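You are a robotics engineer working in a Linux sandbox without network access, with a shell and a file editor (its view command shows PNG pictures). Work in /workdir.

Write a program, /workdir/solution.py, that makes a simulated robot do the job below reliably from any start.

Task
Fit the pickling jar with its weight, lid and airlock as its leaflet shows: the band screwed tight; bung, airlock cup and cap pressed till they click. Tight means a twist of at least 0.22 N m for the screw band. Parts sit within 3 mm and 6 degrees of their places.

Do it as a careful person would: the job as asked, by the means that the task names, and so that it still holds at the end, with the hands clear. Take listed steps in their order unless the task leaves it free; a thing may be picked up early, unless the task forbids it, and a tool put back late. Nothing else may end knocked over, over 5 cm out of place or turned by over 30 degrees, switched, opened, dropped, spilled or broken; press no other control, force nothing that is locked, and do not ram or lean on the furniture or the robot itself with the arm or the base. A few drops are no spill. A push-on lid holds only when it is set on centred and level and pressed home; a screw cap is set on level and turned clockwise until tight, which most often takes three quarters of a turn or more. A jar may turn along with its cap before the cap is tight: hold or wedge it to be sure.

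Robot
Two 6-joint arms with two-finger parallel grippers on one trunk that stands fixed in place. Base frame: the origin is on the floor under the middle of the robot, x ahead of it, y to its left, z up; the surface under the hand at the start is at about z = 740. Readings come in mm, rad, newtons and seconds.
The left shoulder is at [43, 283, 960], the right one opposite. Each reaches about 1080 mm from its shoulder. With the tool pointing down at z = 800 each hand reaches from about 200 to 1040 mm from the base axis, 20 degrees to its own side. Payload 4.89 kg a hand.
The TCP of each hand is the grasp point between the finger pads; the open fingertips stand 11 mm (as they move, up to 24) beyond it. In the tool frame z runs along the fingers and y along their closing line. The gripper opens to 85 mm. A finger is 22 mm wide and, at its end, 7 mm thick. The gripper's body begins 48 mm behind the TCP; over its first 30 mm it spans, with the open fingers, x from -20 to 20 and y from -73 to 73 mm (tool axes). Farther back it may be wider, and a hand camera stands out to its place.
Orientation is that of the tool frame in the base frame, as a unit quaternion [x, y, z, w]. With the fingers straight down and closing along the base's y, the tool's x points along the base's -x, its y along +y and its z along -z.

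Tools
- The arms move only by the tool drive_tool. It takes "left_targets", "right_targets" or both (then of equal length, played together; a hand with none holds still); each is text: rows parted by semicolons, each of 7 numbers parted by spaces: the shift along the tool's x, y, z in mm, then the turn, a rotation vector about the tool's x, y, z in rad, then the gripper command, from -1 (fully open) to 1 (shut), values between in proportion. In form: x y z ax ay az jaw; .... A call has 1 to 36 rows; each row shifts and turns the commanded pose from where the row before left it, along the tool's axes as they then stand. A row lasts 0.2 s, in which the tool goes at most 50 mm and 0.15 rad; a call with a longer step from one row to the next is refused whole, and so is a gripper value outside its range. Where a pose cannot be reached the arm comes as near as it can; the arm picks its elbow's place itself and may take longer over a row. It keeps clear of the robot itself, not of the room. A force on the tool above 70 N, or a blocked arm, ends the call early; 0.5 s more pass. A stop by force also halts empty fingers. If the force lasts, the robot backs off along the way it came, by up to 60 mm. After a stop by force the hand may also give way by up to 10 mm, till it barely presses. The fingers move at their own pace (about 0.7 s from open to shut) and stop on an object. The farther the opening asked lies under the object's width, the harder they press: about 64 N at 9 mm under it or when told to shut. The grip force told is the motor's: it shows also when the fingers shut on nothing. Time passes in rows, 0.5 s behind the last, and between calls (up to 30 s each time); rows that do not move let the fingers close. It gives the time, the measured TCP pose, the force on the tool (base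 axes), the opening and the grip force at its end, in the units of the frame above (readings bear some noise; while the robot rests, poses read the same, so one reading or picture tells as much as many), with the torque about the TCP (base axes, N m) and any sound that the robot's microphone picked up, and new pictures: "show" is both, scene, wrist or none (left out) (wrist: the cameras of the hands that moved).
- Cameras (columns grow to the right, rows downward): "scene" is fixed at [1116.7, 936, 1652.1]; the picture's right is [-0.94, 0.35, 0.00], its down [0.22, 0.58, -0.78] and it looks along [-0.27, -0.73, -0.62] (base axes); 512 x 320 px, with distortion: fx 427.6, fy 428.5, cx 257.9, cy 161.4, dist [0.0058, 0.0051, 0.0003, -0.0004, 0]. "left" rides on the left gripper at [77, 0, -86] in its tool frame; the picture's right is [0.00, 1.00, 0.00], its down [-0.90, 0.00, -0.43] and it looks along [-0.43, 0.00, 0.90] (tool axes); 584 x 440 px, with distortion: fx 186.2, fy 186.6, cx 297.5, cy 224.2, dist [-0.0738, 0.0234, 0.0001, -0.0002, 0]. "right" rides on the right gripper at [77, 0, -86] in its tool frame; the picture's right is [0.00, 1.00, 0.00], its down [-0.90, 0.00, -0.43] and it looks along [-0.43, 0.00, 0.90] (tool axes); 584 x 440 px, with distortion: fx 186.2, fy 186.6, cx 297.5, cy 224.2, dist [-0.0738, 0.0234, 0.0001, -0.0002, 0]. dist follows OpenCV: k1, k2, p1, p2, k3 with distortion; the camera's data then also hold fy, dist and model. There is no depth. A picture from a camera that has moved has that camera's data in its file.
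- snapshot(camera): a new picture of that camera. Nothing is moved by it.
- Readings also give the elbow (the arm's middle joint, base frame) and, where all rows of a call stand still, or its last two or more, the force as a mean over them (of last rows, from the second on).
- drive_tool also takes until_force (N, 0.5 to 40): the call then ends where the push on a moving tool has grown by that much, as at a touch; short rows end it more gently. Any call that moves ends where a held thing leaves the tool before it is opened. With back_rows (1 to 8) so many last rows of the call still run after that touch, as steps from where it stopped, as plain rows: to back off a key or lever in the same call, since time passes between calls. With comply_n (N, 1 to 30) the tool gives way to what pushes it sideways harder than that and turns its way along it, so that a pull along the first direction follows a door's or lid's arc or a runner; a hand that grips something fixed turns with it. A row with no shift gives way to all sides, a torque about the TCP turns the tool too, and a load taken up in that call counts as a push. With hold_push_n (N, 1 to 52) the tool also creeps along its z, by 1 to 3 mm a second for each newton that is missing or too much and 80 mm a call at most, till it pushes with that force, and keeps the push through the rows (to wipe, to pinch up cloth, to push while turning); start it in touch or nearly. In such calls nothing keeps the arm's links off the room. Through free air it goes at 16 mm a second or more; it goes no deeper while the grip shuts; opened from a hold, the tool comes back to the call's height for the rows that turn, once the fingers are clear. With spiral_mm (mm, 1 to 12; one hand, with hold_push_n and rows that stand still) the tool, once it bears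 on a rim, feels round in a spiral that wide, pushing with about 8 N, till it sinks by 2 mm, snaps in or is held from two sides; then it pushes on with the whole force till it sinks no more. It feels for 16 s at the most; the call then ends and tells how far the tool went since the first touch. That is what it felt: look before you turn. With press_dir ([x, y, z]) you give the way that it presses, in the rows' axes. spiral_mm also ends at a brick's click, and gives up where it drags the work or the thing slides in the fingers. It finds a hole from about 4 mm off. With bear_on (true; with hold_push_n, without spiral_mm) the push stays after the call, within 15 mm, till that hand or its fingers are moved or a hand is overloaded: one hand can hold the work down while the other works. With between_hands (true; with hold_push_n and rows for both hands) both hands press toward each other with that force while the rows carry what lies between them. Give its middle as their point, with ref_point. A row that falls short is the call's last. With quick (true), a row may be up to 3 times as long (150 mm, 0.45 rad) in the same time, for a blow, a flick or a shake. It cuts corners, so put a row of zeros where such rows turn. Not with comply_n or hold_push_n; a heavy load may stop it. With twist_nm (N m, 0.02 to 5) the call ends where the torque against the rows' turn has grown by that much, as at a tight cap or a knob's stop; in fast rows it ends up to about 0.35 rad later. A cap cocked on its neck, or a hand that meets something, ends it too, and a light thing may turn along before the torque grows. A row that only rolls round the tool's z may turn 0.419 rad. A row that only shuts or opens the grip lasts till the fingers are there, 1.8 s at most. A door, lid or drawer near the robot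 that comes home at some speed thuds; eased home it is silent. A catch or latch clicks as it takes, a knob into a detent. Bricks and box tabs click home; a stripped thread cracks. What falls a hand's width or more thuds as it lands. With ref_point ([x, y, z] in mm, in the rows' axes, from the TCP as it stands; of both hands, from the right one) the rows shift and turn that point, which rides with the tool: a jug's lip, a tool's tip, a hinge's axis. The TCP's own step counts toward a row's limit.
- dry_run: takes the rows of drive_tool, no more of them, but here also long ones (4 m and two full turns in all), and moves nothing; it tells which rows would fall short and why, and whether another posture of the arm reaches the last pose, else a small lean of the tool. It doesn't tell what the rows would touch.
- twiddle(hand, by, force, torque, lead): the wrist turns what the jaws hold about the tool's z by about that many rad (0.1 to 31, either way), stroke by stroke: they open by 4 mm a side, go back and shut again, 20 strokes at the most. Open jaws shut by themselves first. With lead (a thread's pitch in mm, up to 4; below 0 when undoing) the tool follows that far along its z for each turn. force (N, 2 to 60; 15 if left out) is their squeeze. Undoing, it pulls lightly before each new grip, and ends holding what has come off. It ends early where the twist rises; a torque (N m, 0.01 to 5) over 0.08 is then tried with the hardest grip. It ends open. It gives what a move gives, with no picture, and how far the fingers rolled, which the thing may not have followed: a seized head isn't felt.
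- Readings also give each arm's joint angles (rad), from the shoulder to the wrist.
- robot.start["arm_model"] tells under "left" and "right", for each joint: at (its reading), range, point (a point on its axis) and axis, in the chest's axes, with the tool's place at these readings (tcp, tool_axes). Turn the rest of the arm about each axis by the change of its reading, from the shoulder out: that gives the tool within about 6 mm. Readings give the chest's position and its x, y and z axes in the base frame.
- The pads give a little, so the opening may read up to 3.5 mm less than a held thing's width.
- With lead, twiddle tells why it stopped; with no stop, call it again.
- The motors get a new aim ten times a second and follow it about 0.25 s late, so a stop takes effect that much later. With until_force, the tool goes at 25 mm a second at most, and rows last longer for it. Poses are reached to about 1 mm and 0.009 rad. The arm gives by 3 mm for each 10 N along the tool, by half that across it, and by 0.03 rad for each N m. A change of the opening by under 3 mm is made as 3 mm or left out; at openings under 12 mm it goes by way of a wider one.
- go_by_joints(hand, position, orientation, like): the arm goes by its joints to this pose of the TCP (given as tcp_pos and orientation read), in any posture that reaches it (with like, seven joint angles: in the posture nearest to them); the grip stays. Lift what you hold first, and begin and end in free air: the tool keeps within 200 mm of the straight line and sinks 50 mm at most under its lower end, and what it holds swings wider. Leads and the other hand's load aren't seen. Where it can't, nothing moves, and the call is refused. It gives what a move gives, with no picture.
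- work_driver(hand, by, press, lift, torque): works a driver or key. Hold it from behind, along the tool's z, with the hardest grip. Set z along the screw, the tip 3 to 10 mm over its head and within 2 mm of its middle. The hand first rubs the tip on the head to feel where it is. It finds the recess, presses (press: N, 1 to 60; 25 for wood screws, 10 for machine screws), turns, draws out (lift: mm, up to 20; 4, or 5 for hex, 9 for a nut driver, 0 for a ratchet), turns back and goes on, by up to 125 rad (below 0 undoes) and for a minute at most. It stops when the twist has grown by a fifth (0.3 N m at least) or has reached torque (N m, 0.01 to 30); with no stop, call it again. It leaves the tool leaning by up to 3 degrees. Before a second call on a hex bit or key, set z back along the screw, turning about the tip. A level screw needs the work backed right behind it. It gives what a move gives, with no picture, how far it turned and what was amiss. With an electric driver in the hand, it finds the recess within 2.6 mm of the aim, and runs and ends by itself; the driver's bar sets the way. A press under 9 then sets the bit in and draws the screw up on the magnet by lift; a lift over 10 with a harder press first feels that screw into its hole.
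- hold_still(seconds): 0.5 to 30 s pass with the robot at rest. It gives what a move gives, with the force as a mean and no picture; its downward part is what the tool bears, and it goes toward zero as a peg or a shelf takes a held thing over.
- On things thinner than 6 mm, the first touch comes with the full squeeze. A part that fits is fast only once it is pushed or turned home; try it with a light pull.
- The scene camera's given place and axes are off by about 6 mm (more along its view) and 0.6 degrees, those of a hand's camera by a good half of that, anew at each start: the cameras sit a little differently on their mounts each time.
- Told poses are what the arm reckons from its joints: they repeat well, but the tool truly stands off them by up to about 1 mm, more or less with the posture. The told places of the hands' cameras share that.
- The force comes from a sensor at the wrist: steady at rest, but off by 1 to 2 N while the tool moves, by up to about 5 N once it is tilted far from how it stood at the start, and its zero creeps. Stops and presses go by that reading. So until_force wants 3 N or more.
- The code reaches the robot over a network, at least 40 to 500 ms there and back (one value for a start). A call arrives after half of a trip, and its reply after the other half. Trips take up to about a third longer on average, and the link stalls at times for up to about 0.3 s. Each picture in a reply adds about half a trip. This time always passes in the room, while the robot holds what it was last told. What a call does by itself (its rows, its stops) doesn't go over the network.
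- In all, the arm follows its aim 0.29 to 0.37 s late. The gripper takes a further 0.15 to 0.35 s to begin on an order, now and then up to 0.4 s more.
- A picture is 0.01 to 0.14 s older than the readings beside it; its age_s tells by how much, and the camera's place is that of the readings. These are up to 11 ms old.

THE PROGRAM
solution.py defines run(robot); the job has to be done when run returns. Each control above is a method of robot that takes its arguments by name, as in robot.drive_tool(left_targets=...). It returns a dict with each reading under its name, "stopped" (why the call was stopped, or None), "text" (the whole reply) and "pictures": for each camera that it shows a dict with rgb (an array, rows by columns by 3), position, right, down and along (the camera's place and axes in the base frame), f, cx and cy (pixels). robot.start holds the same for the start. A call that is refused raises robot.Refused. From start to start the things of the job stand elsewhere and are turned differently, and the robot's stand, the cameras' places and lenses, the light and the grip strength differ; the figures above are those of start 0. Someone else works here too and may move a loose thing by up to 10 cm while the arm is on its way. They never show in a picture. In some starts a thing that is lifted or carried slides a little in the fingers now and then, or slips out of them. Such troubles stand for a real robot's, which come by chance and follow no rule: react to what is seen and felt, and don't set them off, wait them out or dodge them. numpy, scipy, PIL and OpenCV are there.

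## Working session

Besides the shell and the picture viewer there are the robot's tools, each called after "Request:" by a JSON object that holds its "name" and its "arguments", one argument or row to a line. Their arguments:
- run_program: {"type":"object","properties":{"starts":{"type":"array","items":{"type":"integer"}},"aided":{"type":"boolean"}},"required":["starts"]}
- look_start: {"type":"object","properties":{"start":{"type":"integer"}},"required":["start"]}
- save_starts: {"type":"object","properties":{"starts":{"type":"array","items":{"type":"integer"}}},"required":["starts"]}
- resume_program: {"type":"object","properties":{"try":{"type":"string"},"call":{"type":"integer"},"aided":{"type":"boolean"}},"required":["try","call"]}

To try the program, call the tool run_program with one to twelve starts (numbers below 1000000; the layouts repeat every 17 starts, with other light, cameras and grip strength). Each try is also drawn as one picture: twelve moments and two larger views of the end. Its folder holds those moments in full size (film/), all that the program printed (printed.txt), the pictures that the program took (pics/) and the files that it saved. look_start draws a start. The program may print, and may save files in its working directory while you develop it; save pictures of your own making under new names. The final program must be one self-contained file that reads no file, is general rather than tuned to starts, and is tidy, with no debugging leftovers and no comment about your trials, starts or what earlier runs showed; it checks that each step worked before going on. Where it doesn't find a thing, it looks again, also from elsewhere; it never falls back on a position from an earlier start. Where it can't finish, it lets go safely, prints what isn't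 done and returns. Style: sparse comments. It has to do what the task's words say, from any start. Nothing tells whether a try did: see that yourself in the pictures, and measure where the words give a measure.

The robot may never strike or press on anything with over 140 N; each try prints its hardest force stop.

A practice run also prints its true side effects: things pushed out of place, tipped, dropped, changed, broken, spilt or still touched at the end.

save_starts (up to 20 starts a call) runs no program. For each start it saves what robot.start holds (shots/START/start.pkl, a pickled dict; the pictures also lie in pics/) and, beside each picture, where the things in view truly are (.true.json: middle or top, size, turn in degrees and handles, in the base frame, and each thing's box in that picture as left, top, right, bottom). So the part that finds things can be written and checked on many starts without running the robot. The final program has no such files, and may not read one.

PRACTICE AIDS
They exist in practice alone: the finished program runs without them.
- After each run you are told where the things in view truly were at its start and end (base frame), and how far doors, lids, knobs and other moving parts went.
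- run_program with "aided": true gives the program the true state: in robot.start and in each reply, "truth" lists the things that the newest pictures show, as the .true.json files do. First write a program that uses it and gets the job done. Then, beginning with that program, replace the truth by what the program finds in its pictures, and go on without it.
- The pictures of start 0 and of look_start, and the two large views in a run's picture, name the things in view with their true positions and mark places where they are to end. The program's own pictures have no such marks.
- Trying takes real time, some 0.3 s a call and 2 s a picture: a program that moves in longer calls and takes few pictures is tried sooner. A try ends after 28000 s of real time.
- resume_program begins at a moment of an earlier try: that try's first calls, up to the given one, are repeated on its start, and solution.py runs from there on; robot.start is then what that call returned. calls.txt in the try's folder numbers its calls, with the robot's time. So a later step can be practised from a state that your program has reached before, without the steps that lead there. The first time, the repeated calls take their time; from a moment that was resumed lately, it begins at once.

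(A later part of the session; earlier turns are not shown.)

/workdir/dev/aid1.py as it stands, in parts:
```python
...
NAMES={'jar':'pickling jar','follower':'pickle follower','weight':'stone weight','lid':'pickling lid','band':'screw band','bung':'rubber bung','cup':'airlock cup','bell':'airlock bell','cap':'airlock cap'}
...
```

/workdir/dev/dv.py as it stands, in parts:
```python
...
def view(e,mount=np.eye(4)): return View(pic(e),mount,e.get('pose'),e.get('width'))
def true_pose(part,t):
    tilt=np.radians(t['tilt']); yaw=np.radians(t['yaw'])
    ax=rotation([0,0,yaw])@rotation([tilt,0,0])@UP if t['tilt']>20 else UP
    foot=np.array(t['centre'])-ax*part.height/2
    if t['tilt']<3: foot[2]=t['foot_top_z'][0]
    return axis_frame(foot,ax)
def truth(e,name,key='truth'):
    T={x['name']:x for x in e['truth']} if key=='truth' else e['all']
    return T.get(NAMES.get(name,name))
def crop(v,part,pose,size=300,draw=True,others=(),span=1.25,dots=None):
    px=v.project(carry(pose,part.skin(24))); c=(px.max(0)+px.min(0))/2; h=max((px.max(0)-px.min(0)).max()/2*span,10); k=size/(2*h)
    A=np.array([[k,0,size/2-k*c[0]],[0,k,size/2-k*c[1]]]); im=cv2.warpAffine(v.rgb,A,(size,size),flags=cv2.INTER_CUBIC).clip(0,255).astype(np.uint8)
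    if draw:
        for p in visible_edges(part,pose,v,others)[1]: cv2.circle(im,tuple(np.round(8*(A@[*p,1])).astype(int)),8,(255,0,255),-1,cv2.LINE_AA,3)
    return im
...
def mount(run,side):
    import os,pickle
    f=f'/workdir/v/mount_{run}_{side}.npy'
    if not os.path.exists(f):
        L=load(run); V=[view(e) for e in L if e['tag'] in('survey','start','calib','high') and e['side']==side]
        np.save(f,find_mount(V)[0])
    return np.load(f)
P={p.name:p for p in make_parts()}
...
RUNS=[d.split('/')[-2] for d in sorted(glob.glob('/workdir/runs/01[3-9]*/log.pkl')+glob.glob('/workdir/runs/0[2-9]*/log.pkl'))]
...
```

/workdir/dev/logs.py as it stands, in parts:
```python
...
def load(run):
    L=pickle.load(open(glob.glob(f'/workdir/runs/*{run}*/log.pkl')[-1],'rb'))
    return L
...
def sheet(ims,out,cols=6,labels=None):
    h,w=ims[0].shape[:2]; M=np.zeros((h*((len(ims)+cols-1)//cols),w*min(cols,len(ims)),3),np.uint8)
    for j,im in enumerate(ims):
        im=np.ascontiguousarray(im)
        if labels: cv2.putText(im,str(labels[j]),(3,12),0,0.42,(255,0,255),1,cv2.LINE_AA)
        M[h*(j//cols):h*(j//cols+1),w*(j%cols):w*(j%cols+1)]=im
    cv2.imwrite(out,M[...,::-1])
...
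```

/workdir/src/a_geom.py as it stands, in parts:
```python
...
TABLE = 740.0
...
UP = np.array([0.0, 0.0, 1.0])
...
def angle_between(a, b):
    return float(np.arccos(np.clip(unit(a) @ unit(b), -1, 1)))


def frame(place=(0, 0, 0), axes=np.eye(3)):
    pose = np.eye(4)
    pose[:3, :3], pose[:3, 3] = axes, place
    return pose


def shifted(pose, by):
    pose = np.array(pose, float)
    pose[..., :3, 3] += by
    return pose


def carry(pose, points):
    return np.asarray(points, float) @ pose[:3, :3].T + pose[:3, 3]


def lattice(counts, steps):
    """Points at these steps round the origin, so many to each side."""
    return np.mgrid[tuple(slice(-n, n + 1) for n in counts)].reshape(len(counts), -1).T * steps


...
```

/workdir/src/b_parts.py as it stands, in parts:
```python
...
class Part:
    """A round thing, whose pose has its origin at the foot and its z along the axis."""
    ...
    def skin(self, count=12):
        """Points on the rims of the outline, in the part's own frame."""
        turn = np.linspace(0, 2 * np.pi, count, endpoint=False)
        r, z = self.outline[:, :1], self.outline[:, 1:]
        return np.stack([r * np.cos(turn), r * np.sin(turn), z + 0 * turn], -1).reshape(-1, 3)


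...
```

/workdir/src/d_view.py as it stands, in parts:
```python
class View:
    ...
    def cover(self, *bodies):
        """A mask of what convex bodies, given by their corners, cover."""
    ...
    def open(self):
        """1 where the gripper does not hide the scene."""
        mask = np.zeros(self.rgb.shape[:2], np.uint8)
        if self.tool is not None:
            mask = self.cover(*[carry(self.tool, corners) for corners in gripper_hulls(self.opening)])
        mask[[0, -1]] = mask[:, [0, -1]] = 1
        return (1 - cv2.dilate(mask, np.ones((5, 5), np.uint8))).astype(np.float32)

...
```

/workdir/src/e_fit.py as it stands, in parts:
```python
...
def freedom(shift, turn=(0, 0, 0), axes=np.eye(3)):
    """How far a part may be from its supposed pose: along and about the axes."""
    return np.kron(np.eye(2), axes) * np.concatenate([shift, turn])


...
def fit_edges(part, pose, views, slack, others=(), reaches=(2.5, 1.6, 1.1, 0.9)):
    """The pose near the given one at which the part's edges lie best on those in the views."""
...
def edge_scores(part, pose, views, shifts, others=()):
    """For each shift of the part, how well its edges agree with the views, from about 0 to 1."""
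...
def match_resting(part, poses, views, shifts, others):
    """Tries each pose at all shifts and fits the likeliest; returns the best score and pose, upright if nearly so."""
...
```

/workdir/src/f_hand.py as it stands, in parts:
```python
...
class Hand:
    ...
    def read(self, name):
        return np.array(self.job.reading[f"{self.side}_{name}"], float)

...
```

```bash
cd /workdir; cat runs/014_start216/log.txt | cut -c1-170 | sed -n '150,330p'; ls runs/014_start216 runs/014_start216/film
```

```text
   turned 8.01 False [ 1.7  0.3 22. ] [-0.03  0.    0.56] [709.9 -42.7 882.5] 
108  361.1 screw jar          right [709.9 -42.7 882.5] w 58.4/49 ([709.0, -42.0, 807.0], 0, 65.0, [740.0, 875.0])
   turned 8.04 False [ 1.3  0.3 26.5] [-0.03  0.04  0.63] [709.9 -42.9 881.4] 
109  363.2 screw jar          right [709.9 -42.9 881.4] w 58.4/49 ([709.0, -42.0, 807.0], 0, 64.0, [740.0, 875.0])
   eased [ 3.8  1.  -0.2] [ 0.12 -0.16  0.02]
110  370.1 inspect band       right [642.6 -71.9 914.8] w 67.2/0 ([708.0, -44.0, 872.0], 0, -84.0, [864.0, 880.0])
111  371.7 inspect band       right [652.2   2.  914.1] w 67.2/0 ([708.0, -44.0, 872.0], 0, -84.0, [864.0, 880.0])
   CHANGED band [-2.4 -0.7  7.8]
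112  386.3 inspect bung       left [917.3 135.9 810. ] w 35.5/0 ([841.0, 93.0, 756.0], 0, -145.0, [746.0, 767.0])
113  388.0 inspect bung       left [865.1  25.2 810.3] w 35.5/0 ([841.0, 93.0, 756.0], 0, -145.0, [746.0, 767.0])
114  389.7 approach bung      left [841.4  92.6 827.2] w 35.5/0 ([841.0, 93.0, 756.0], 0, -145.0, [746.0, 767.0])
115  391.9 approach bung      left [841.3  92.6 795.1] w 35.5/0 ([841.0, 93.0, 756.0], 0, -145.0, [746.0, 767.0])
116  394.0 at bung            left [840.6  93.2 781.7] w 35.5/0 ([841.0, 93.0, 756.0], 0, -145.0, [746.0, 767.0])
117  399.5 held bung          left [840.6  93.1 782.1] w 17.6/14 ([840.0, 93.0, 757.0], 0, -152.0, [746.0, 767.0])
   load off [-1.   0.   0.5] tilt 0.0 
118  403.6 inspect lid        left [774.6 -69.8 933.4] w 17.6/13 ([708.0, -43.0, 879.0], 0, 97.0, [869.0, 890.0])
119  405.1 inspect lid        left [ 719.7 -115.3  932.9] w 17.6/14 ([708.0, -43.0, 879.0], 0, 97.0, [869.0, 890.0])
120  407.8 over bung          left [707.7 -43.  933.8] w 22.4/36 ([708.0, -42.0, 908.0], 0, -162.0, [898.0, 919.0])
   load off [-0.   0.9 -0.2] tilt -0.6 
121  411.6 in bung            left [708.3 -43.2 923.5] w 23.2/38 ([708.0, -43.0, 898.0], 0, -162.0, [888.0, 909.0])
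bung foot [708.7 -43.5 887.4] [708. -43. 890.]
122  416.3 inspect bung       left [776.4 -67.  944.6] w 34.4/0 ([706.0, -43.0, 898.0], 13, -162.0, [885.0, 912.0])
123  417.9 inspect bung       left [ 720.1 -115.6  944.2] w 34.4/0 ([706.0, -43.0, 898.0], 13, -162.0, [885.0, 912.0])
   CHANGED bung [-2.   0.   7.5]
124  421.1 inspect bung       left [774.3 -67.5 951.2] w 0.0/41 ([706.0, -43.0, 898.0], 13, -162.0, [885.0, 912.0])
125  422.6 inspect bung       left [ 718.6 -114.6  952.5] w 0.0/41 ([706.0, -43.0, 898.0], 13, -162.0, [885.0, 912.0])
   push [0.1 0.1 0.6] [706.6 -43.2 934.4] 
   push [ 1.9 -0.3  5.4] [706.7 -42.9 934. ] 
   push [ 3.  -1.7  8.4] [707.  -43.5 932.9] 
   push [ 4.2 -1.1 12.1] [707.4 -44.  932.2] 
   push [ 3.2  1.5 15.9] [708.4 -43.3 931.3] 
   push [ 4.1  2.1 19. ] [709.  -42.5 929.9] 
   push [ 1.1  3.8 23.3] [709.1 -42.5 929.6] 
   push [ 2.8  3.  28. ] [709.  -42.4 929.4] 
   push [ 2.8  1.  27.2] [709.2 -42.2 925.7] snap
126  445.9 inspect bung       left [774.3 -67.9 951.2] w 0.0/41 ([707.0, -43.0, 891.0], 1, -163.0, [880.0, 901.0])
127  447.5 inspect bung       left [ 718.3 -114.5  951.8] w 0.0/41 ([707.0, -43.0, 891.0], 1, -163.0, [880.0, 901.0])
   CHANGED bung [ 1.   0.  -7.5]
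128  452.3 inspect cup        left [691.6  57.  823.8] w 18.9/0 ([640.0, 61.0, 757.0], 90, -152.0, [735.0, 779.0])
129  453.6 inspect cup        left [662.4  19.3 861.2] w 18.9/0 ([640.0, 61.0, 757.0], 90, -152.0, [735.0, 779.0])
130  454.9 approach cup       left [653.   34.7 821.2] w 18.9/0 ([640.0, 61.0, 757.0], 90, -152.0, [735.0, 779.0])
131  456.6 approach cup       left [653.4  35.5 802.3] w 18.9/0 ([640.0, 61.0, 757.0], 90, -152.0, [735.0, 779.0])
132  459.7 at cup             left [653.3  35.6 776.2] w 18.9/0 ([640.0, 61.0, 757.0], 90, -152.0, [735.0, 779.0])
133  462.3 held cup           left [654.5  34.8 776.4] w 8.0/55 ([640.0, 61.0, 757.0], 90, -152.0, [735.0, 779.0])
   load off [-0.3 -0.2  0. ] tilt 0.0 
134  483.1 inspect cup        left [727.8  56.6 792.3] w 45.1/0 ([843.0, 1.0, 757.0], 90, -180.0, [734.0, 780.0])
135  486.3 inspect cup        left [952.1  56.7 790.9] w 45.1/0 ([843.0, 1.0, 757.0], 90, -180.0, [734.0, 780.0])
   CHANGED cup [ 2.8 -0.   0.4]
136  488.9 approach cup       left [843.5  31.1 808.8] w 45.1/0 ([843.0, 1.0, 757.0], 90, -180.0, [734.0, 780.0])
137  490.4 approach cup       left [843.2  30.6 792.5] w 45.1/0 ([843.0, 1.0, 757.0], 90, -180.0, [734.0, 780.0])
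138  493.7 at cup             left [843.   30.6 763.6] w 45.1/0 ([843.0, 1.0, 757.0], 90, -180.0, [734.0, 780.0])
139  498.1 held cup           left [842.9  30.9 764. ] w 33.9/46 ([843.0, 1.0, 757.0], 90, -180.0, [734.0, 780.0])
   load off [-0.1 -0.  -0. ] tilt 0.0 
140  505.4 inspect bung       left [688.   -9.6 975.8] w 33.6/44 ([707.0, -43.0, 891.0], 1, -163.0, [880.0, 901.0])
141  506.9 inspect bung       left [743.5 -54.5 976.4] w 33.6/44 ([707.0, -43.0, 891.0], 1, -163.0, [880.0, 901.0])
142  509.4 over cup           left [702.4 -47.6 972.1] w 33.6/44 ([707.0, -43.0, 943.0], 2, 178.0, [909.0, 977.0])
   load off [-0.1 -0.6  0.8] tilt 1.8 
143  514.7 in cup             left [702.1 -48.8 946.8] w 33.6/44 ([707.0, -44.0, 918.0], 2, 178.0, [884.0, 951.0])
cup foot [706.9 -43.5 883.9] [707. -43. 901.]
144  519.0 inspect cup        left [ 688.6   -9.4 1023.7] w 43.2/0 ([707.0, -43.0, 917.0], 1, -178.0, [884.0, 951.0])
145  520.6 inspect cup        left [ 742.7  -55.6 1025.1] w 43.2/0 ([707.0, -43.0, 917.0], 1, -178.0, [884.0, 951.0])
146  524.6 inspect cup        left [707.4  29.9 993.3] w 46.1/0 ([707.0, -43.0, 917.0], 1, -178.0, [884.0, 951.0])
147  526.4 inspect cup        left [770.   -6.9 992.9] w 46.1/0 ([707.0, -43.0, 917.0], 1, -178.0, [884.0, 951.0])
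148  528.0 approach cup       left [707.1 -42.8 976.9] w 46.1/0 ([707.0, -43.0, 917.0], 1, -178.0, [884.0, 951.0])
149  529.1 approach cup       left [707.  -43.5 977.4] w 46.1/0 ([707.0, -43.0, 917.0], 1, -178.0, [884.0, 951.0])
150  532.5 at cup             left [706.9 -43.2 947.6] w 46.1/0 ([707.0, -43.0, 917.0], 1, -178.0, [884.0, 951.0])
151  537.1 held cup           left [706.8 -43.2 947.2] w 33.9/47 ([707.0, -43.0, 917.0], 1, -178.0, [884.0, 951.0])
   load off [ 0.3 -0.2 -0. ] tilt 1.0 
   push [ 0.  -0.1  0.5] [706.8 -43.2 947.2] 
   push [-0.3  0.3  5.8] [706.8 -43.3 947.2] 
   push [-1.   0.4 11.2] [707.  -43.4 947.1] 
   push [-1.5  0.7 16.8] [706.9 -43.4 947. ] 
   push [-0.6  0.2 21.3] [706.7 -43.3 946.9] 
   push [-1.3  0.5 26.8] [706.9 -43.3 946.8] 
   push [-1.8  0.8 30.5] [707.  -43.4 946.6] 
   push [-1.3  0.2 33.7] [706.6 -43.6 945.4] snap
152  554.0 inspect cup        left [706.6  30.  991.3] w 43.5/0 ([707.0, -43.0, 916.0], 0, -178.0, [883.0, 949.0])
153  555.8 inspect cup        left [770.3  -7.2 991.2] w 43.5/0 ([707.0, -43.0, 916.0], 0, -178.0, [883.0, 949.0])
154  560.3 inspect bell       left [691.  264.  830.1] w 35.5/0 ([705.0, 193.0, 766.0], 0, 86.0, [746.0, 787.0])
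155  561.9 inspect bell       left [761.8 240.5 829. ] w 35.5/0 ([705.0, 193.0, 766.0], 0, 86.0, [746.0, 787.0])
156  563.4 approach bell      left [704.7 192.7 848.2] w 35.5/0 ([705.0, 193.0, 766.0], 0, 86.0, [746.0, 787.0])
157  565.7 approach bell      left [705.1 193.2 814.3] w 35.5/0 ([705.0, 193.0, 766.0], 0, 86.0, [746.0, 787.0])
158  567.5 at bell            left [705.4 193.2 802.8] w 35.5/0 ([705.0, 193.0, 766.0], 0, 86.0, [746.0, 787.0])
159  573.1 held bell          left [705.3 193.2 802. ] w 24.3/47 ([705.0, 193.0, 767.0], 0, 86.0, [746.0, 787.0])
   load off [-0.2  0.1  0.5] tilt 0.0 
Trying again: the bell left the fingers
160  576.1 scene bell         None None None ([705.0, 195.0, 766.0], 0, 83.0, [746.0, 787.0])
161  578.8 search bell        left [754.6 124.6 979.8] w 14.7/0 ([705.0, 195.0, 766.0], 0, 83.0, [746.0, 787.0])
162  580.9 search bell        left [754.9 265.4 979.6] w 14.7/0 ([705.0, 195.0, 766.0], 0, 83.0, [746.0, 787.0])
163  584.4 inspect bell       left [773.8 220.9 829.7] w 35.5/0 ([705.0, 195.0, 766.0], 0, 83.0, [746.0, 787.0])
164  586.0 inspect bell       left [760.7 147.3 830.7] w 35.5/0 ([705.0, 195.0, 766.0], 0, 83.0, [746.0, 787.0])
165  587.6 approach bell      left [704.4 195.8 847. ] w 35.5/0 ([705.0, 195.0, 766.0], 0, 83.0, [746.0, 787.0])
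166  589.8 approach bell      left [705.2 195.2 814.7] w 35.5/0 ([705.0, 195.0, 766.0], 0, 83.0, [746.0, 787.0])
167  591.9 at bell            left [705.7 195.1 802.3] w 35.5/0 ([705.0, 195.0, 766.0], 0, 83.0, [746.0, 787.0])
168  597.4 held bell          left [705.4 195.2 802.1] w 24.3/46 ([705.0, 195.0, 767.0], 0, 83.0, [746.0, 787.0])
   load off [-0.  -0.3  0.5] tilt 0.0 
169  601.8 inspect cup        left [780.  -42.6 993.1] w 24.3/47 ([707.0, -43.0, 916.0], 0, -178.0, [883.0, 949.0])
170  603.4 inspect cup        left [ 743.6 -106.   992.6] w 24.3/46 ([707.0, -43.0, 916.0], 0, -178.0, [883.0, 949.0])
171  606.7 over bell          left [ 707.5  -43.5 1013.6] w 24.3/46 ([707.0, -43.0, 978.0], 0, 63.0, [957.0, 998.0])
   load off [-0.3  0.3  0. ] tilt -0.2 
172  616.7 in bell            left [706.3 -43.6 972.7] w 24.3/46 ([706.0, -44.0, 937.0], 0, 63.0, [917.0, 958.0])
bell foot [706.2 -43.5 916.6] [707. -43. 949.]
173  620.8 inspect bell       left [779.9 -42.3 987.3] w 33.3/0 ([707.0, -44.0, 925.0], 0, 61.0, [904.0, 945.0])
174  622.4 inspect bell       left [ 743.  -106.3  989.2] w 33.3/0 ([707.0, -44.0, 925.0], 0, 61.0, [904.0, 945.0])
175  628.1 inspect cap        left [923.7 346.5 797. ] w 51.2/0 ([861.0, 309.0, 746.0], 0, 109.0, [740.0, 753.0])
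176  629.6 inspect cap        left [924.2 271.5 796.2] w 51.2/0 ([861.0, 309.0, 746.0], 0, 109.0, [740.0, 753.0])
177  631.4 approach cap       left [860.9 309.1 811.1] w 51.2/0 ([861.0, 309.0, 746.0], 0, 109.0, [740.0, 753.0])
178  633.6 approach cap       left [861.  309.3 779.7] w 51.2/0 ([861.0, 309.0, 746.0], 0, 109.0, [740.0, 753.0])
179  635.7 at cap             left [861.1 309.2 766.2] w 51.2/0 ([861.0, 309.0, 746.0], 0, 109.0, [740.0, 753.0])
180  638.1 held cap           left [860.9 308.9 767.2] w 39.7/46 ([861.0, 309.0, 747.0], 0, 109.0, [740.0, 753.0])
   load off [ 0.  -0.   0.5] tilt 0.0 
181  643.7 inspect cup        left [778.8 -43.3 992.1] w 39.2/44 ([707.0, -43.0, 916.0], 0, -178.0, [883.0, 949.0])
182  645.3 inspect cup        left [ 743.1 -105.6  992.4] w 39.2/44 ([707.0, -43.0, 916.0], 0, -178.0, [883.0, 949.0])
183  648.1 over cap           left [706.5 -43.4 984.8] w 39.2/44 ([707.0, -43.0, 964.0], 1, 73.0, [957.0, 971.0])
   load off [ 0.3  0.3 -0.1] tilt 0.7 
184  655.0 in cap             left [707.  -43.2 969.5] w 39.2/44 ([707.0, -43.0, 949.0], 1, 73.0, [942.0, 956.0])
cap foot [707.3 -43.1 942.3] [707. -43. 949.]
185  659.2 inspect cap        left [779.  -41.8 998. ] w 49.3/0 ([707.0, -43.0, 949.0], 0, 73.0, [942.0, 955.0])
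186  660.8 inspect cap        left [ 743.8 -106.1  997.6] w 49.3/0 ([707.0, -43.0, 949.0], 0, 73.0, [942.0, 955.0])
187  664.0 inspect cap        left [780.4 -43.1 998.1] w 0.0/43 ([707.0, -43.0, 949.0], 0, 73.0, [942.0, 955.0])
188  665.6 inspect cap        left [ 743.5 -106.3  997.7] w 0.0/43 ([707.0, -43.0, 949.0], 0, 73.0, [942.0, 955.0])
   push [-0.4  0.2  0.8] [707.4 -42.9 979.1] 
   push [-0.7  0.5  6. ] [707.4 -43.  978.9] 
   push [-0.5  0.7 11.3] [707.5 -43.2 978.7] 
   push [-1.5  1.3 15.2] [707.3 -42.5 977.7] snap
189  680.4 inspect cap        left [779.7 -42.9 998.3] w 0.0/43 ([707.0, -43.0, 948.0], 0, 73.0, [941.0, 954.0])
190  682.0 inspect cap        left [ 743.1 -107.3  998.4] w 0.0/43 ([707.0, -43.0, 948.0], 0, 73.0, [941.0, 954.0])
191  687.1 end                None None None None
ALL DONE
runs/014_start216:
calls.txt
film
film.png
log.pkl
log.txt
pics
printed.txt
solution.py

runs/014_start216/film:
00_0s.png
01_31s.png
02_56s.png
03_92s.png
04_142s.png
05_187s.png
06_234s.png
07_325s.png
08_452s.png
09_576s.png
10_640s.png
11_687s.png
```

```bash
cd /workdir; cat > /tmp/m1.py <<'E'
exec(open('/workdir/dev/dv.py').read())
rng=np.random.default_rng(0)
def lview(run,e,mask=True):
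    v=view(e,mount(run,e['side']))
    if e.get('load') and mask:
        v.open=v.open*(1-cv2.dilate(v.cover(carry(e['pose']@e['hold'],P[e['load']].skin())),np.ones((7,7),np.uint8)))
    return v
def world(e,but):
    O=[]
    for n,p in P.items():
        t=e['all'].get(NAMES[n])
        p.pose=true_pose(p,t) if t else None
        if t and n!=but and n!=e.get('load'): O.append(p)
    return O
def measure(part,views,others):
    centre=carry(part.pose,UP*part.centre)
    if centre[2]<TABLE+90:
        poses=[shifted(part.pose,3*UP*(1 if centre[2]<0 else 0))]+[shifted(pose,(*centre[:2],TABLE+3)) for pose in part.rests]
        shifts=np.vstack([lattice((6,6,0),2)+z*UP for z in(-3,0,3)])
    else:
        poses=[frame(centre-part.centre*UP)]; shifts=lattice((5,5,5),2)
    return match_resting(part,poses,views,shifts,others)
if __name__=='__main__':
  out=[]
  for run in RUNS[int(sys.argv[1])::2]:
    L=load(run); i=0
    while i<len(L)-1:
        e=L[i]
        if e['tag'].startswith('inspect') and L[i+1]['tag']==e['tag'] and i<200:
            n=e['tag'].split()[1]; part=P[n]; t=truth(L[i+1],n,'all'); t0=truth(e,n,'all')
            if t['centre']==t0['centre']:
                O=world(L[i+1],n); tp=part.pose; V=[lview(run,x) for x in L[i:i+2]]
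                part.pose=shifted(tp,rng.normal(0,3,3)*[1,1,.5]); t1=time.time()
                sc,pose=measure(part,V,O); dt=time.time()-t1
                d=carry(pose,UP*part.height/2)-t['centre']; tilt=np.degrees(angle_between(pose[:3,2],UP)); ang=np.degrees(angle_between(pose[:3,2],tp[:3,2]))
                neg=[]
                for a in rng.uniform(0,6.3,2):
                    part.pose=shifted(tp,(part.radius*2+15)*np.array([np.cos(a),np.sin(a),0])); s2,p2=measure(part,V,O+[Part('x',None,part.outline,pose=tp)]); neg.append(s2)
                out.append((run,i,n,e['side'],bool(tp[2,3]>800),sc,d,tilt,t['tilt'],ang,neg,dt))
            i+=2
        else: i+=1
  pickle.dump(out,open('/tmp/m1_%s.pkl'%sys.argv[1],'wb'))
E
export OMP_NUM_THREADS=1 OPENBLAS_NUM_THREADS=1; time (python3 /tmp/m1.py 0 & python3 /tmp/m1.py 1; wait)
cat > /tmp/m1s.py <<'E'
import pickle,numpy as np
np.set_printoptions(suppress=True,precision=2,linewidth=200)
O=sum((pickle.load(open('/tmp/m1_%d.pkl'%k,'rb')) for k in(0,1)),[])
for n in 'jar follower weight lid band bung cup bell cap'.split():
  for st in(False,True):
    R=[o for o in O if o[2]==n and o[4]==st]
    if R:
        S=np.array([o[5] for o in R]); D=np.array([o[6] for o in R]); N=np.array([o[10] for o in R])
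        print('%-8s %d n=%2d score %.2f/%.2f neg max %.2f 90%% %.2f'%(n,st,len(R),S.min(),np.median(S),N.max(),np.percentile(N,90)),'mean',D.mean(0),'sd',D.std(0),'max',abs(D).max(0),'tilt err %.1f'%max(abs(o[7]-o[8]) for o in R),'%.1fs'%np.mean([o[11] for o in R]))
for o in O:
    if abs(o[6]).max()>2.5 or abs(o[7]-o[8])>3: print(o[0][-3:],*o[1:5],'%.2f'%o[5],o[6],'%.1f %.1f %.1f'%o[7:10])
E
python3 /tmp/m1s.py
```

```text
jar      0 n=25 score 0.61/0.77 neg max 0.20 90% 0.12 mean [0.27 0.26 1.08] sd [0.55 0.67 0.55] max [1.17 2.05 1.99] tilt err 0.0 0.7s
follower 0 n=17 score 0.81/0.84 neg max 0.66 90% 0.51 mean [0.19 0.48 1.31] sd [0.5  0.54 0.68] max [1.28 1.28 2.63] tilt err 0.0 1.0s
follower 1 n=23 score 0.34/0.70 neg max 0.22 90% 0.20 mean [ 0.36  0.45 -0.13] sd [0.61 0.48 2.81] max [1.55 1.44 6.48] tilt err 0.0 0.3s
weight   0 n=12 score 0.67/0.74 neg max 0.36 90% 0.34 mean [0.26 0.16 0.  ] sd [0.83 0.55 0.56] max [1.53 1.1  1.47] tilt err 179.8 1.2s
weight   1 n=15 score 0.47/0.61 neg max 0.28 90% 0.17 mean [-0.36  0.08  1.01] sd [1.24 0.62 2.38] max [2.93 1.09 5.85] tilt err 0.0 0.3s
lid      0 n= 8 score 0.81/0.85 neg max 0.41 90% 0.24 mean [ 0.32 -0.09  0.42] sd [0.37 0.67 0.54] max [1.14 1.38 1.1 ] tilt err 0.0 2.0s
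lid      1 n=10 score 0.69/0.87 neg max 0.18 90% 0.16 mean [ 0.26 -0.09  0.91] sd [0.62 0.51 0.58] max [1.21 0.84 1.5 ] tilt err 6.7 0.4s
band     0 n=11 score 0.82/0.86 neg max 0.50 90% 0.46 mean [0.02 0.37 0.3 ] sd [0.48 0.42 0.27] max [1.19 1.   0.65] tilt err 0.0 1.8s
band     1 n=11 score 0.87/0.89 neg max 0.25 90% 0.19 mean [ 0.46 -0.03  0.28] sd [0.42 0.56 0.68] max [1.06 1.11 1.11] tilt err 0.0 0.4s
bung     0 n= 9 score 0.56/0.83 neg max 0.38 90% 0.32 mean [-0.06  0.13  0.43] sd [0.22 0.47 0.89] max [0.42 0.75 1.51] tilt err 1.0 1.3s
bung     1 n= 4 score 0.81/0.88 neg max 0.21 90% 0.20 mean [-0.29 -0.27  0.08] sd [0.42 0.11 0.43] max [0.71 0.38 0.67] tilt err 4.0 0.2s
cup      0 n= 2 score 0.57/0.59 neg max 0.27 90% 0.25 mean [-0.19 -0.03 -1.45] sd [0.2  0.5  0.48] max [0.4  0.53 1.92] tilt err 0.1 1.1s
cup      1 n= 5 score 0.64/0.69 neg max 0.14 90% 0.14 mean [ 0.41  0.45 -0.41] sd [0.39 0.53 0.77] max [0.87 1.18 1.25] tilt err 1.0 0.3s
bell     0 n= 2 score 0.90/0.91 neg max 0.26 90% 0.24 mean [ 0.19  0.31 -1.04] sd [0.35 0.3  0.07] max [0.54 0.61 1.11] tilt err 0.0 0.9s
bell     1 n= 1 score 0.85/0.85 neg max 0.19 90% 0.19 mean [-0.22 -0.09 -1.76] sd [0. 0. 0.] max [0.22 0.09 1.76] tilt err 0.0 0.2s
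cap      0 n= 1 score 0.94/0.94 neg max 0.11 90% 0.11 mean [ 0.43 -0.18 -0.46] sd [0. 0. 0.] max [0.43 0.18 0.46] tilt err 0.0 1.0s
cap      1 n= 3 score 0.85/0.87 neg max 0.26 90% 0.21 mean [ 0.59 -0.61 -1.68] sd [0.14 0.06 0.3 ] max [0.79 0.7  2.05] tilt err 0.0 0.2s
111 38 weight right False 0.80 [-0.99  0.29 -0.21] 177.5 0.0 177.5
205 35 weight right False 0.71 [0.02 0.17 0.37] 178.9 0.0 178.9
205 47 follower right True 0.76 [-0.57  1.44 -3.98] 0.0 0.0 0.0
208 39 weight right False 0.72 [ 0.63 -0.9   0.56] 178.6 0.0 178.6
208 49 weight right True 0.61 [-1.33 -0.91  5.85] 0.0 0.0 0.0
211 35 weight right False 0.76 [0.47 0.37 0.63] 179.8 0.0 179.8
213 23 follower right False 0.83 [-0.71 -0.43  2.63] 0.0 0.0 0.0
213 33 follower right True 0.34 [-1.13 -0.12  2.91] 0.0 0.0 0.0
213 35 weight right False 0.78 [-1.31 -0.44 -0.4 ] 177.5 0.0 177.5
213 45 weight right True 0.61 [-2.39 -0.71  5.26] 0.0 0.0 0.0
218 35 weight right False 0.74 [-0.16  0.64 -0.22] 179.4 0.0 179.4
218 45 weight right True 0.49 [-2.93 -0.3   3.03] 0.0 0.0 0.0
103 39 weight right False 0.67 [0.15 0.26 0.26] 178.8 0.0 178.8
103 57 weight right True 0.58 [-1.54  0.93  4.16] 0.0 0.0 0.0
204 35 weight right False 0.80 [ 1.41 -0.69  0.03] 178.8 0.0 178.8
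207 35 weight right False 0.74 [-0.04  0.52  0.39] 179.1 0.0 179.1
209 35 weight right False 0.74 [ 1.53  1.1  -1.47] 179.4 0.0 179.4
209 47 follower right True 0.60 [ 0.93  1.21 -4.14] 0.0 0.0 0.0
212 35 weight right False 0.72 [ 0.19  0.35 -0.33] 178.4 0.0 178.4
212 47 follower right True 0.69 [ 0.13  0.54 -4.88] 0.0 0.0 0.0
216 35 weight right False 0.71 [1.16 0.27 0.44] 178.8 0.0 178.8
216 47 follower right True 0.67 [ 0.65 -0.05 -3.67] 0.0 0.0 0.0
216 54 follower right True 0.72 [ 1.09  0.21 -3.88] 0.0 0.0 0.0
216 61 follower right True 0.70 [ 1.55  0.41 -6.48] 0.0 0.0 0.0
216 118 lid left True 0.69 [-1.06 -0.25  1.4 ] 6.7 0.0 6.7
216 124 bung left True 0.90 [-0.71 -0.3   0.28] 9.0 13.0 9.0
real	3m23.797s
user	5m59.665s
sys	0m2.693s
```

```bash
cd /workdir; cat > /tmp/m2.py <<'E'
__name__='x'; exec(open('/tmp/m1.py').read())
def track(part,views,others,reach=4):
    shifts=lattice((reach,reach,0),1.5)
    pose=shifted(part.pose,shifts[edge_scores(part,part.pose,views,shifts,others).argmax()])
    pose=fit_edges(part,pose,views,freedom((1,1,0.02)),others,(1.6,1.1,0.9))
    return edge_scores(part,pose,views,np.zeros((1,3)),others)[0],pose
out=[]
for run in RUNS[int(sys.argv[1])::2]:
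    L=load(run)
    for i,e in enumerate(L[:200]):
        w=e['tag'].split()
        if w[0] in('approach','at') or (w[0]=='inspect' and w[1] in('follower','weight') and L[i-1]['tag']==e['tag'] and truth(e,w[1],'all')['centre'][2]>800):
            n=w[1]; part=P[n]; t=truth(e,n,'all'); O=world(e,n); tp=part.pose; V=[lview(run,x) for x in L[i-(w[0]=='inspect'):i+1]]
            part.pose=shifted(tp,rng.normal(0,1.5,3)*[1,1,0]); t1=time.time()
            sc,pose=track(part,V,O); dt=time.time()-t1
            d=carry(pose,UP*part.height/2)-t['centre']; neg=[]
            for a in rng.uniform(0,6.3,3):
                part.pose=shifted(tp,(part.radius*.5+12)*np.array([np.cos(a),np.sin(a),0])); neg.append(track(part,V,O)[0])
            out.append((run,i,n,e['side'],w[0]+str(int(tp[2,3]>800)),sc,d,neg,dt))
pickle.dump(out,open('/tmp/m2_%s.pkl'%sys.argv[1],'wb'))
E
export OMP_NUM_THREADS=1 OPENBLAS_NUM_THREADS=1; time (python3 /tmp/m2.py 0 & python3 /tmp/m2.py 1; wait)
cat > /tmp/m2s.py <<'E'
import pickle,numpy as np
np.set_printoptions(suppress=True,precision=2,linewidth=200)
O=sum((pickle.load(open('/tmp/m2_%d.pkl'%k,'rb')) for k in(0,1)),[])
for n in 'jar follower weight lid band bung cup bell cap'.split():
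  for st in sorted({o[4] for o in O}):
    R=[o for o in O if o[2]==n and o[4]==st]
    if R:
        S=np.array([o[5] for o in R]); D=np.array([o[6][:2] for o in R]); N=np.array([o[7] for o in R])
        print('%-8s %-10s n=%2d score %.2f/%.2f neg max %.2f'%(n,st,len(R),S.min(),np.median(S),N.max()),'mean',D.mean(0),'sd',D.std(0),'max',abs(D).max(0))
for o in O:
    if abs(o[6][:2]).max()>1.9 or o[5]<.45: print(o[0][-3:],*o[1:5],'%.2f'%o[5],o[6])
E
python3 /tmp/m2s.py
```

```text
follower approach0  n=28 score 0.75/0.79 neg max 0.35 mean [0.79 0.64] sd [0.48 0.57] max [1.54 1.77]
follower approach1  n= 6 score 0.15/0.25 neg max 0.43 mean [5.23 1.33] sd [2.39 2.94] max [8.15 7.49]
follower at0        n=14 score 0.73/0.78 neg max 0.28 mean [0.86 0.69] sd [0.46 0.48] max [1.64 1.53]
follower at1        n= 1 score 0.32/0.32 neg max 0.31 mean [ 8.45 -1.26] sd [0. 0.] max [8.45 1.26]
follower inspect1   n=23 score 0.28/0.67 neg max 0.36 mean [0.54 0.35] sd [0.55 0.73] max [1.83 1.59]
weight   approach0  n=24 score 0.58/0.68 neg max 0.40 mean [0.18 0.03] sd [0.76 0.53] max [1.49 1.35]
weight   at0        n=12 score 0.63/0.73 neg max 0.38 mean [0.19 0.12] sd [0.75 0.58] max [1.34 1.1 ]
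weight   inspect1   n=15 score 0.46/0.62 neg max 0.33 mean [0.26 0.29] sd [0.73 0.77] max [1.92 2.38]
lid      approach0  n=10 score 0.73/0.78 neg max 0.22 mean [ 0.55 -0.12] sd [0.55 0.64] max [1.44 1.  ]
lid      at0        n= 5 score 0.76/0.80 neg max 0.22 mean [ 0.74 -0.03] sd [0.57 0.67] max [1.38 1.17]
band     approach0  n=16 score 0.76/0.84 neg max 0.33 mean [0.26 0.26] sd [0.58 0.51] max [1.62 1.01]
band     approach1  n= 8 score 0.85/0.90 neg max 0.22 mean [ 0.65 -0.15] sd [0.37 0.38] max [1.24 0.62]
band     at0        n= 8 score 0.73/0.80 neg max 0.22 mean [0.52 0.2 ] sd [0.56 0.52] max [1.68 0.85]
band     at1        n= 4 score 0.84/0.90 neg max 0.20 mean [0.6  0.06] sd [0.35 0.38] max [1.13 0.56]
bung     approach0  n=12 score 0.77/0.85 neg max 0.31 mean [0.01 0.09] sd [0.34 0.22] max [0.51 0.47]
bung     at0        n= 6 score 0.76/0.79 neg max 0.42 mean [0.12 0.1 ] sd [0.38 0.27] max [0.55 0.53]
cup      approach0  n= 4 score 0.59/0.67 neg max 0.30 mean [0.16 0.3 ] sd [0.38 0.64] max [0.69 1.01]
cup      approach1  n= 2 score 0.56/0.56 neg max 0.33 mean [-0.02  1.09] sd [0.13 0.08] max [0.15 1.17]
cup      at0        n= 2 score 0.64/0.67 neg max 0.30 mean [0.13 0.43] sd [0.69 0.69] max [0.82 1.12]
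cup      at1        n= 1 score 0.67/0.67 neg max 0.22 mean [0.09 1.74] sd [0. 0.] max [0.09 1.74]
bell     approach0  n= 4 score 0.84/0.86 neg max 0.39 mean [-0.3   0.22] sd [0.17 0.27] max [0.46 0.42]
bell     at0        n= 2 score 0.83/0.83 neg max 0.45 mean [-0.58  0.28] sd [0.04 0.3 ] max [0.61 0.57]
cap      approach0  n= 2 score 0.78/0.83 neg max 0.25 mean [ 0.3  -0.08] sd [0.02 0.15] max [0.32 0.24]
cap      at0        n= 1 score 0.73/0.73 neg max 0.04 mean [ 0.17 -0.02] sd [0. 0.] max [0.17 0.02]
111 37 follower right inspect1 0.34 [0.71 0.37 0.25]
213 34 follower right inspect1 0.28 [ 0.84 -0.26  0.25]
207 48 follower right inspect1 0.34 [-0.48 -0.06  0.25]
216 46 weight right inspect1 0.53 [ 1.08  2.38 -0.  ]
216 50 follower right approach1 0.26 [2.51 2.01 0.25]
216 56 follower right approach1 0.50 [6.74 7.49 0.25]
216 57 follower right approach1 0.23 [ 8.15 -0.36  0.25]
216 63 follower right approach1 0.21 [ 7.28 -1.22  0.25]
216 64 follower right approach1 0.15 [ 4.9  -0.58  0.25]
216 65 follower right at1 0.32 [ 8.45 -1.26  0.25]
216 68 weight right inspect1 0.63 [ 1.92  0.27 -0.01]
real	0m45.836s
user	1m25.958s
sys	0m1.090s
```

```bash
cd /workdir; cat > /tmp/m3.py <<'E'
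__name__='x'; exec(open('/tmp/m1.py').read())
ims=[];lab=[]
for run,I in(('014_start216',[33,34,45,46,49,65,67,68]),('014_start213',[33,34,45,46]),('014_start218',[45,46]),('014_start208',[49,50])):
    L=load(run)
    for i in I:
        e=L[i]; O=world(e,'x'); v=lview(run,e); q=Part('q',None,[(0,0),(27,0),(27,40),(0,40)]); pose=frame((*P['jar'].pose[:2,3],835))
        ims.append(crop(v,q,pose,330,False,span=1.05)); lab.append('%s %d %s %s'%(run[-3:],i,(P['weight'].pose-P['jar'].pose)[:2,3].round(),(P['follower'].pose-P['jar'].pose)[:2,3].round()))
sheet(ims,'v/m1.png',4,lab)
E
python3 /tmp/m3.py
```

```text
(no output)
```

View /workdir/v/m1.png

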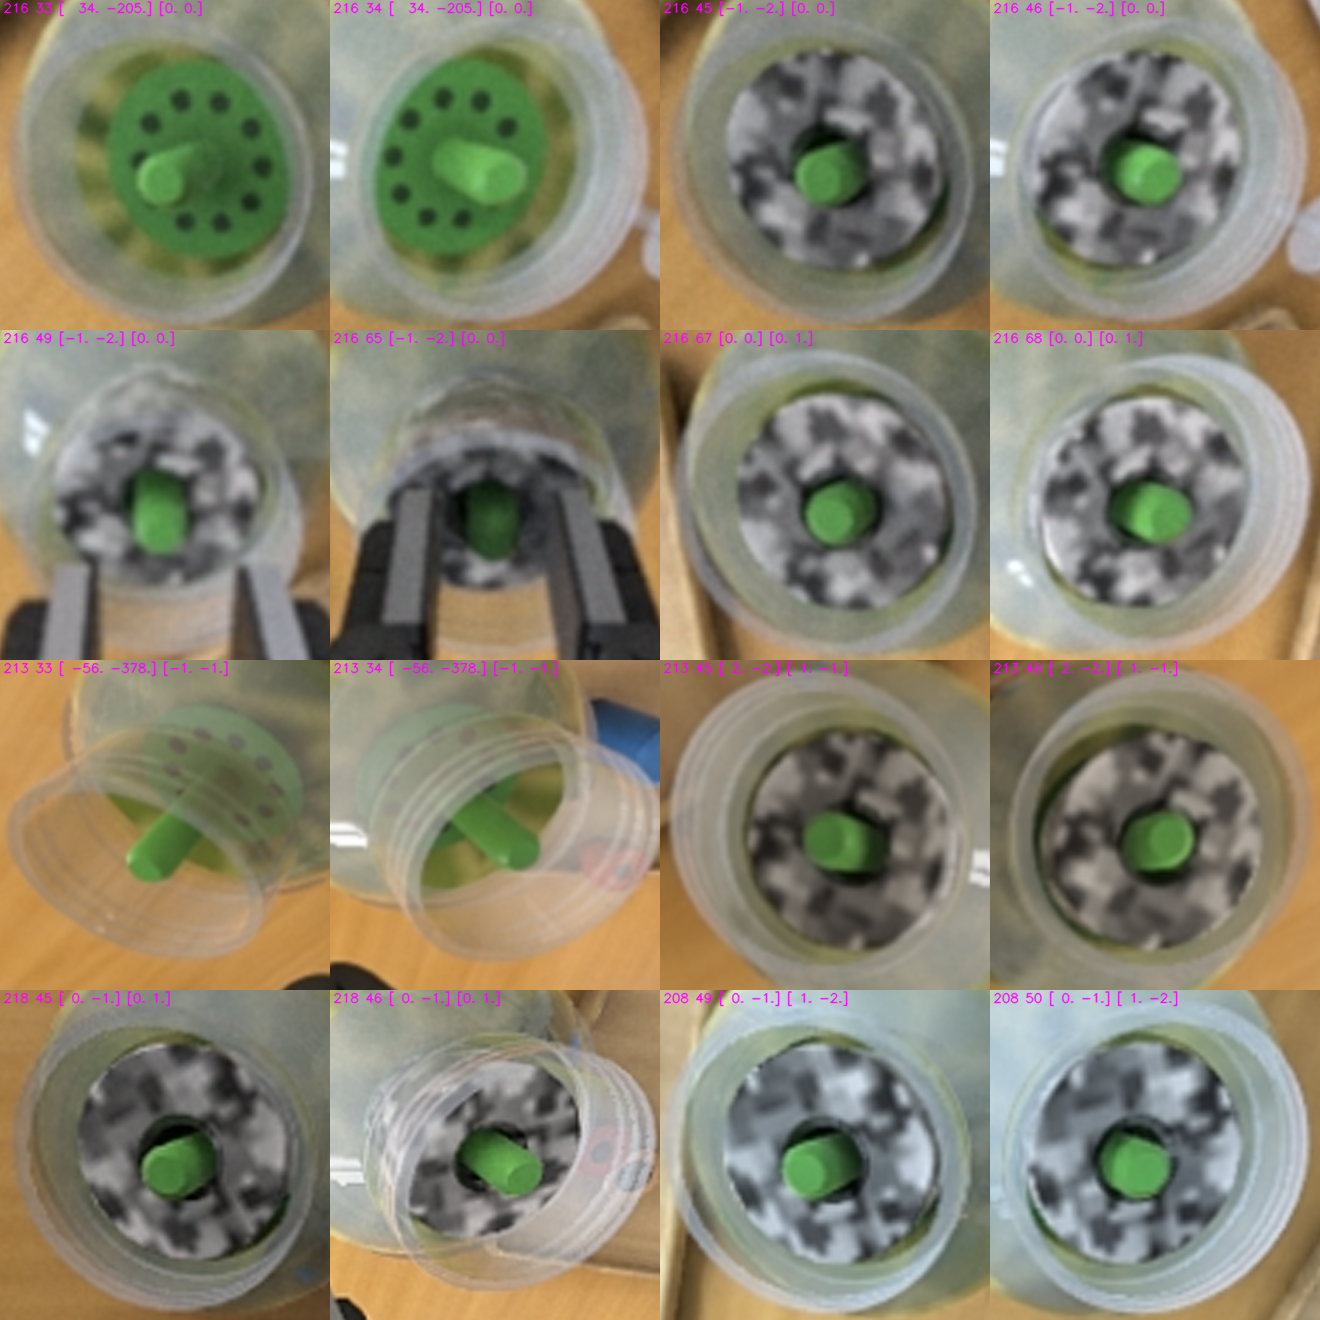

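```bash
cd /workdir; cat > /tmp/m4.py <<'E'
__name__='x'; exec(open('/tmp/m1.py').read())
def track(part,views,others,reach=3,z=0.02):
    shifts=lattice((reach,reach,0),1.5)
    pose=shifted(part.pose,shifts[edge_scores(part,part.pose,views,shifts,others).argmax()])
    pose=fit_edges(part,pose,views,freedom((1,1,z)),others,(1.6,1.1,0.9))
    return edge_scores(part,pose,views,np.zeros((1,3)),others)[0],pose
stem=Part('stem',None,[(0,0),(5,0),(5,10.5),(0,10.5)]); stem.rims=[(5,10.5)]
W={r:Part('w',None,[(r,0),(21,0),(21,26),(r,26)]) for r in(6.2,7,7.5,8)}
W['top']=Part('w',None,[(7.3,0),(21,0),(21,26),(7.3,26)]); W['top'].rims=[(7.3,26),(21,26)]; W['top'].flanks=[]
res={}
for run in RUNS:
    L=load(run)
    for i,e in enumerate(L[:200]):
        w=e['tag'].split()
        if len(w)<2 or w[1] not in('follower','weight'): continue
        t=truth(e,'weight','all')
        if t['centre'][2]<840 or t['centre'][2]>852 or e.get('load'): continue
        if w[0]=='inspect' and L[i-1]['tag']!=e['tag']: continue
        O=world(e,'x'); V=[lview(run,x) for x in L[i-(w[0]=='inspect'):i+1]]
        P['jar'].pose=shifted(P['jar'].pose,rng.normal(0,1,3)*[1,1,0]); J=np.array(truth(e,'jar','all')['centre'])
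        s,p=track(P['jar'],V,[]); dj=p[:2,3]-J[:2]; res.setdefault((w[0],'jar'),[]).append([s,*dj])
        stem.pose=shifted(P['follower'].pose,[*rng.normal(0,1,2),30]); s,p=track(stem,V,[]); res.setdefault((w[0],'stem'),[]).append([s,*(p[:2,3]-P['follower'].pose[:2,3])])
        for r,q in W.items():
            q.pose=shifted(P['weight'].pose,[*rng.normal(0,1,2),0]); s,p=track(q,V,[P['follower']]); res.setdefault((w[0],str(r)),[]).append([s,*(p[:2,3]-P['weight'].pose[:2,3])])
for k,v in sorted(res.items()):
    v=np.array(v); print(k,len(v),'score %.2f/%.2f'%(v[:,0].min(),np.median(v[:,0])),v[:,1:].mean(0),v[:,1:].std(0),abs(v[:,1:]).max(0))
E
python3 /tmp/m4.py
```

```text
Traceback (most recent call last):
  File "/tmp/m4.py", line 19, in <module>
    O=world(e,'x'); V=[lview(run,x) for x in L[i-(w[0]=='inspect'):i+1]]
                       ~~~~~^^^^^^^
  File "<string>", line 4, in lview
  File "<string>", line 28, in mount
  File "<string>", line 419, in find_mount
  File "<string>", line 415, in misses
IndexError: list index out of range
```

```bash
cd /workdir; sed -i "s/if len(w)<2 or w\[1\] not in/if not e['side'] or w[0]=='search' or len(w)<2 or w[1] not in/" /tmp/m4.py; python3 /tmp/m4.py
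```

```text
('approach', '6.2') 6 score 0.42/0.47 [1.88 0.64] [0.73 0.89] [2.77 1.65]
('approach', '7') 6 score 0.44/0.47 [1.87 0.46] [0.48 0.94] [2.24 2.34]
('approach', '7.5') 6 score 0.47/0.48 [2.16 0.83] [0.66 1.44] [3.39 4.03]
('approach', '8') 6 score 0.46/0.48 [2.2  1.33] [0.79 1.47] [3.47 4.34]
('approach', 'jar') 6 score 0.66/0.67 [ 1.48 -0.27] [0.28 0.21] [1.76 0.5 ]
('approach', 'stem') 6 score 0.53/0.61 [-0.63 -0.99] [0.59 0.72] [1.4  2.45]
('approach', 'top') 6 score 0.53/0.61 [ 1.79 -0.17] [0.35 0.34] [2.15 0.62]
('at', '6.2') 1 score 0.46/0.46 [1.95 0.34] [0. 0.] [1.95 0.34]
('at', '7') 1 score 0.49/0.49 [ 1.86 -0.18] [0. 0.] [1.86 0.18]
('at', '7.5') 1 score 0.48/0.48 [1.93 0.15] [0. 0.] [1.93 0.15]
('at', '8') 1 score 0.49/0.49 [2.1  0.28] [0. 0.] [2.1  0.28]
('at', 'jar') 1 score 0.70/0.70 [ 1.76 -0.38] [0. 0.] [1.76 0.38]
('at', 'stem') 1 score 0.63/0.63 [-1.69 -0.22] [0. 0.] [1.69 0.22]
('at', 'top') 1 score 0.68/0.68 [ 1.99 -1.01] [0. 0.] [1.99 1.01]
('inspect', '6.2') 22 score 0.42/0.62 [0.53 0.37] [0.89 0.53] [2.19 1.49]
('inspect', '7') 22 score 0.42/0.59 [0.48 0.44] [0.85 0.69] [1.97 2.24]
('inspect', '7.5') 22 score 0.41/0.59 [0.49 0.31] [0.81 0.46] [1.88 1.08]
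('inspect', '8') 22 score 0.39/0.59 [0.56 0.33] [0.87 0.43] [2.03 0.98]
('inspect', 'jar') 22 score 0.62/0.72 [0.48 0.27] [0.5  0.68] [1.39 2.14]
('inspect', 'stem') 22 score 0.55/0.71 [ 0.58 -0.48] [0.79 0.8 ] [1.9  1.96]
('inspect', 'top') 22 score 0.47/0.61 [0.41 0.31] [0.86 0.52] [1.85 1.87]
```

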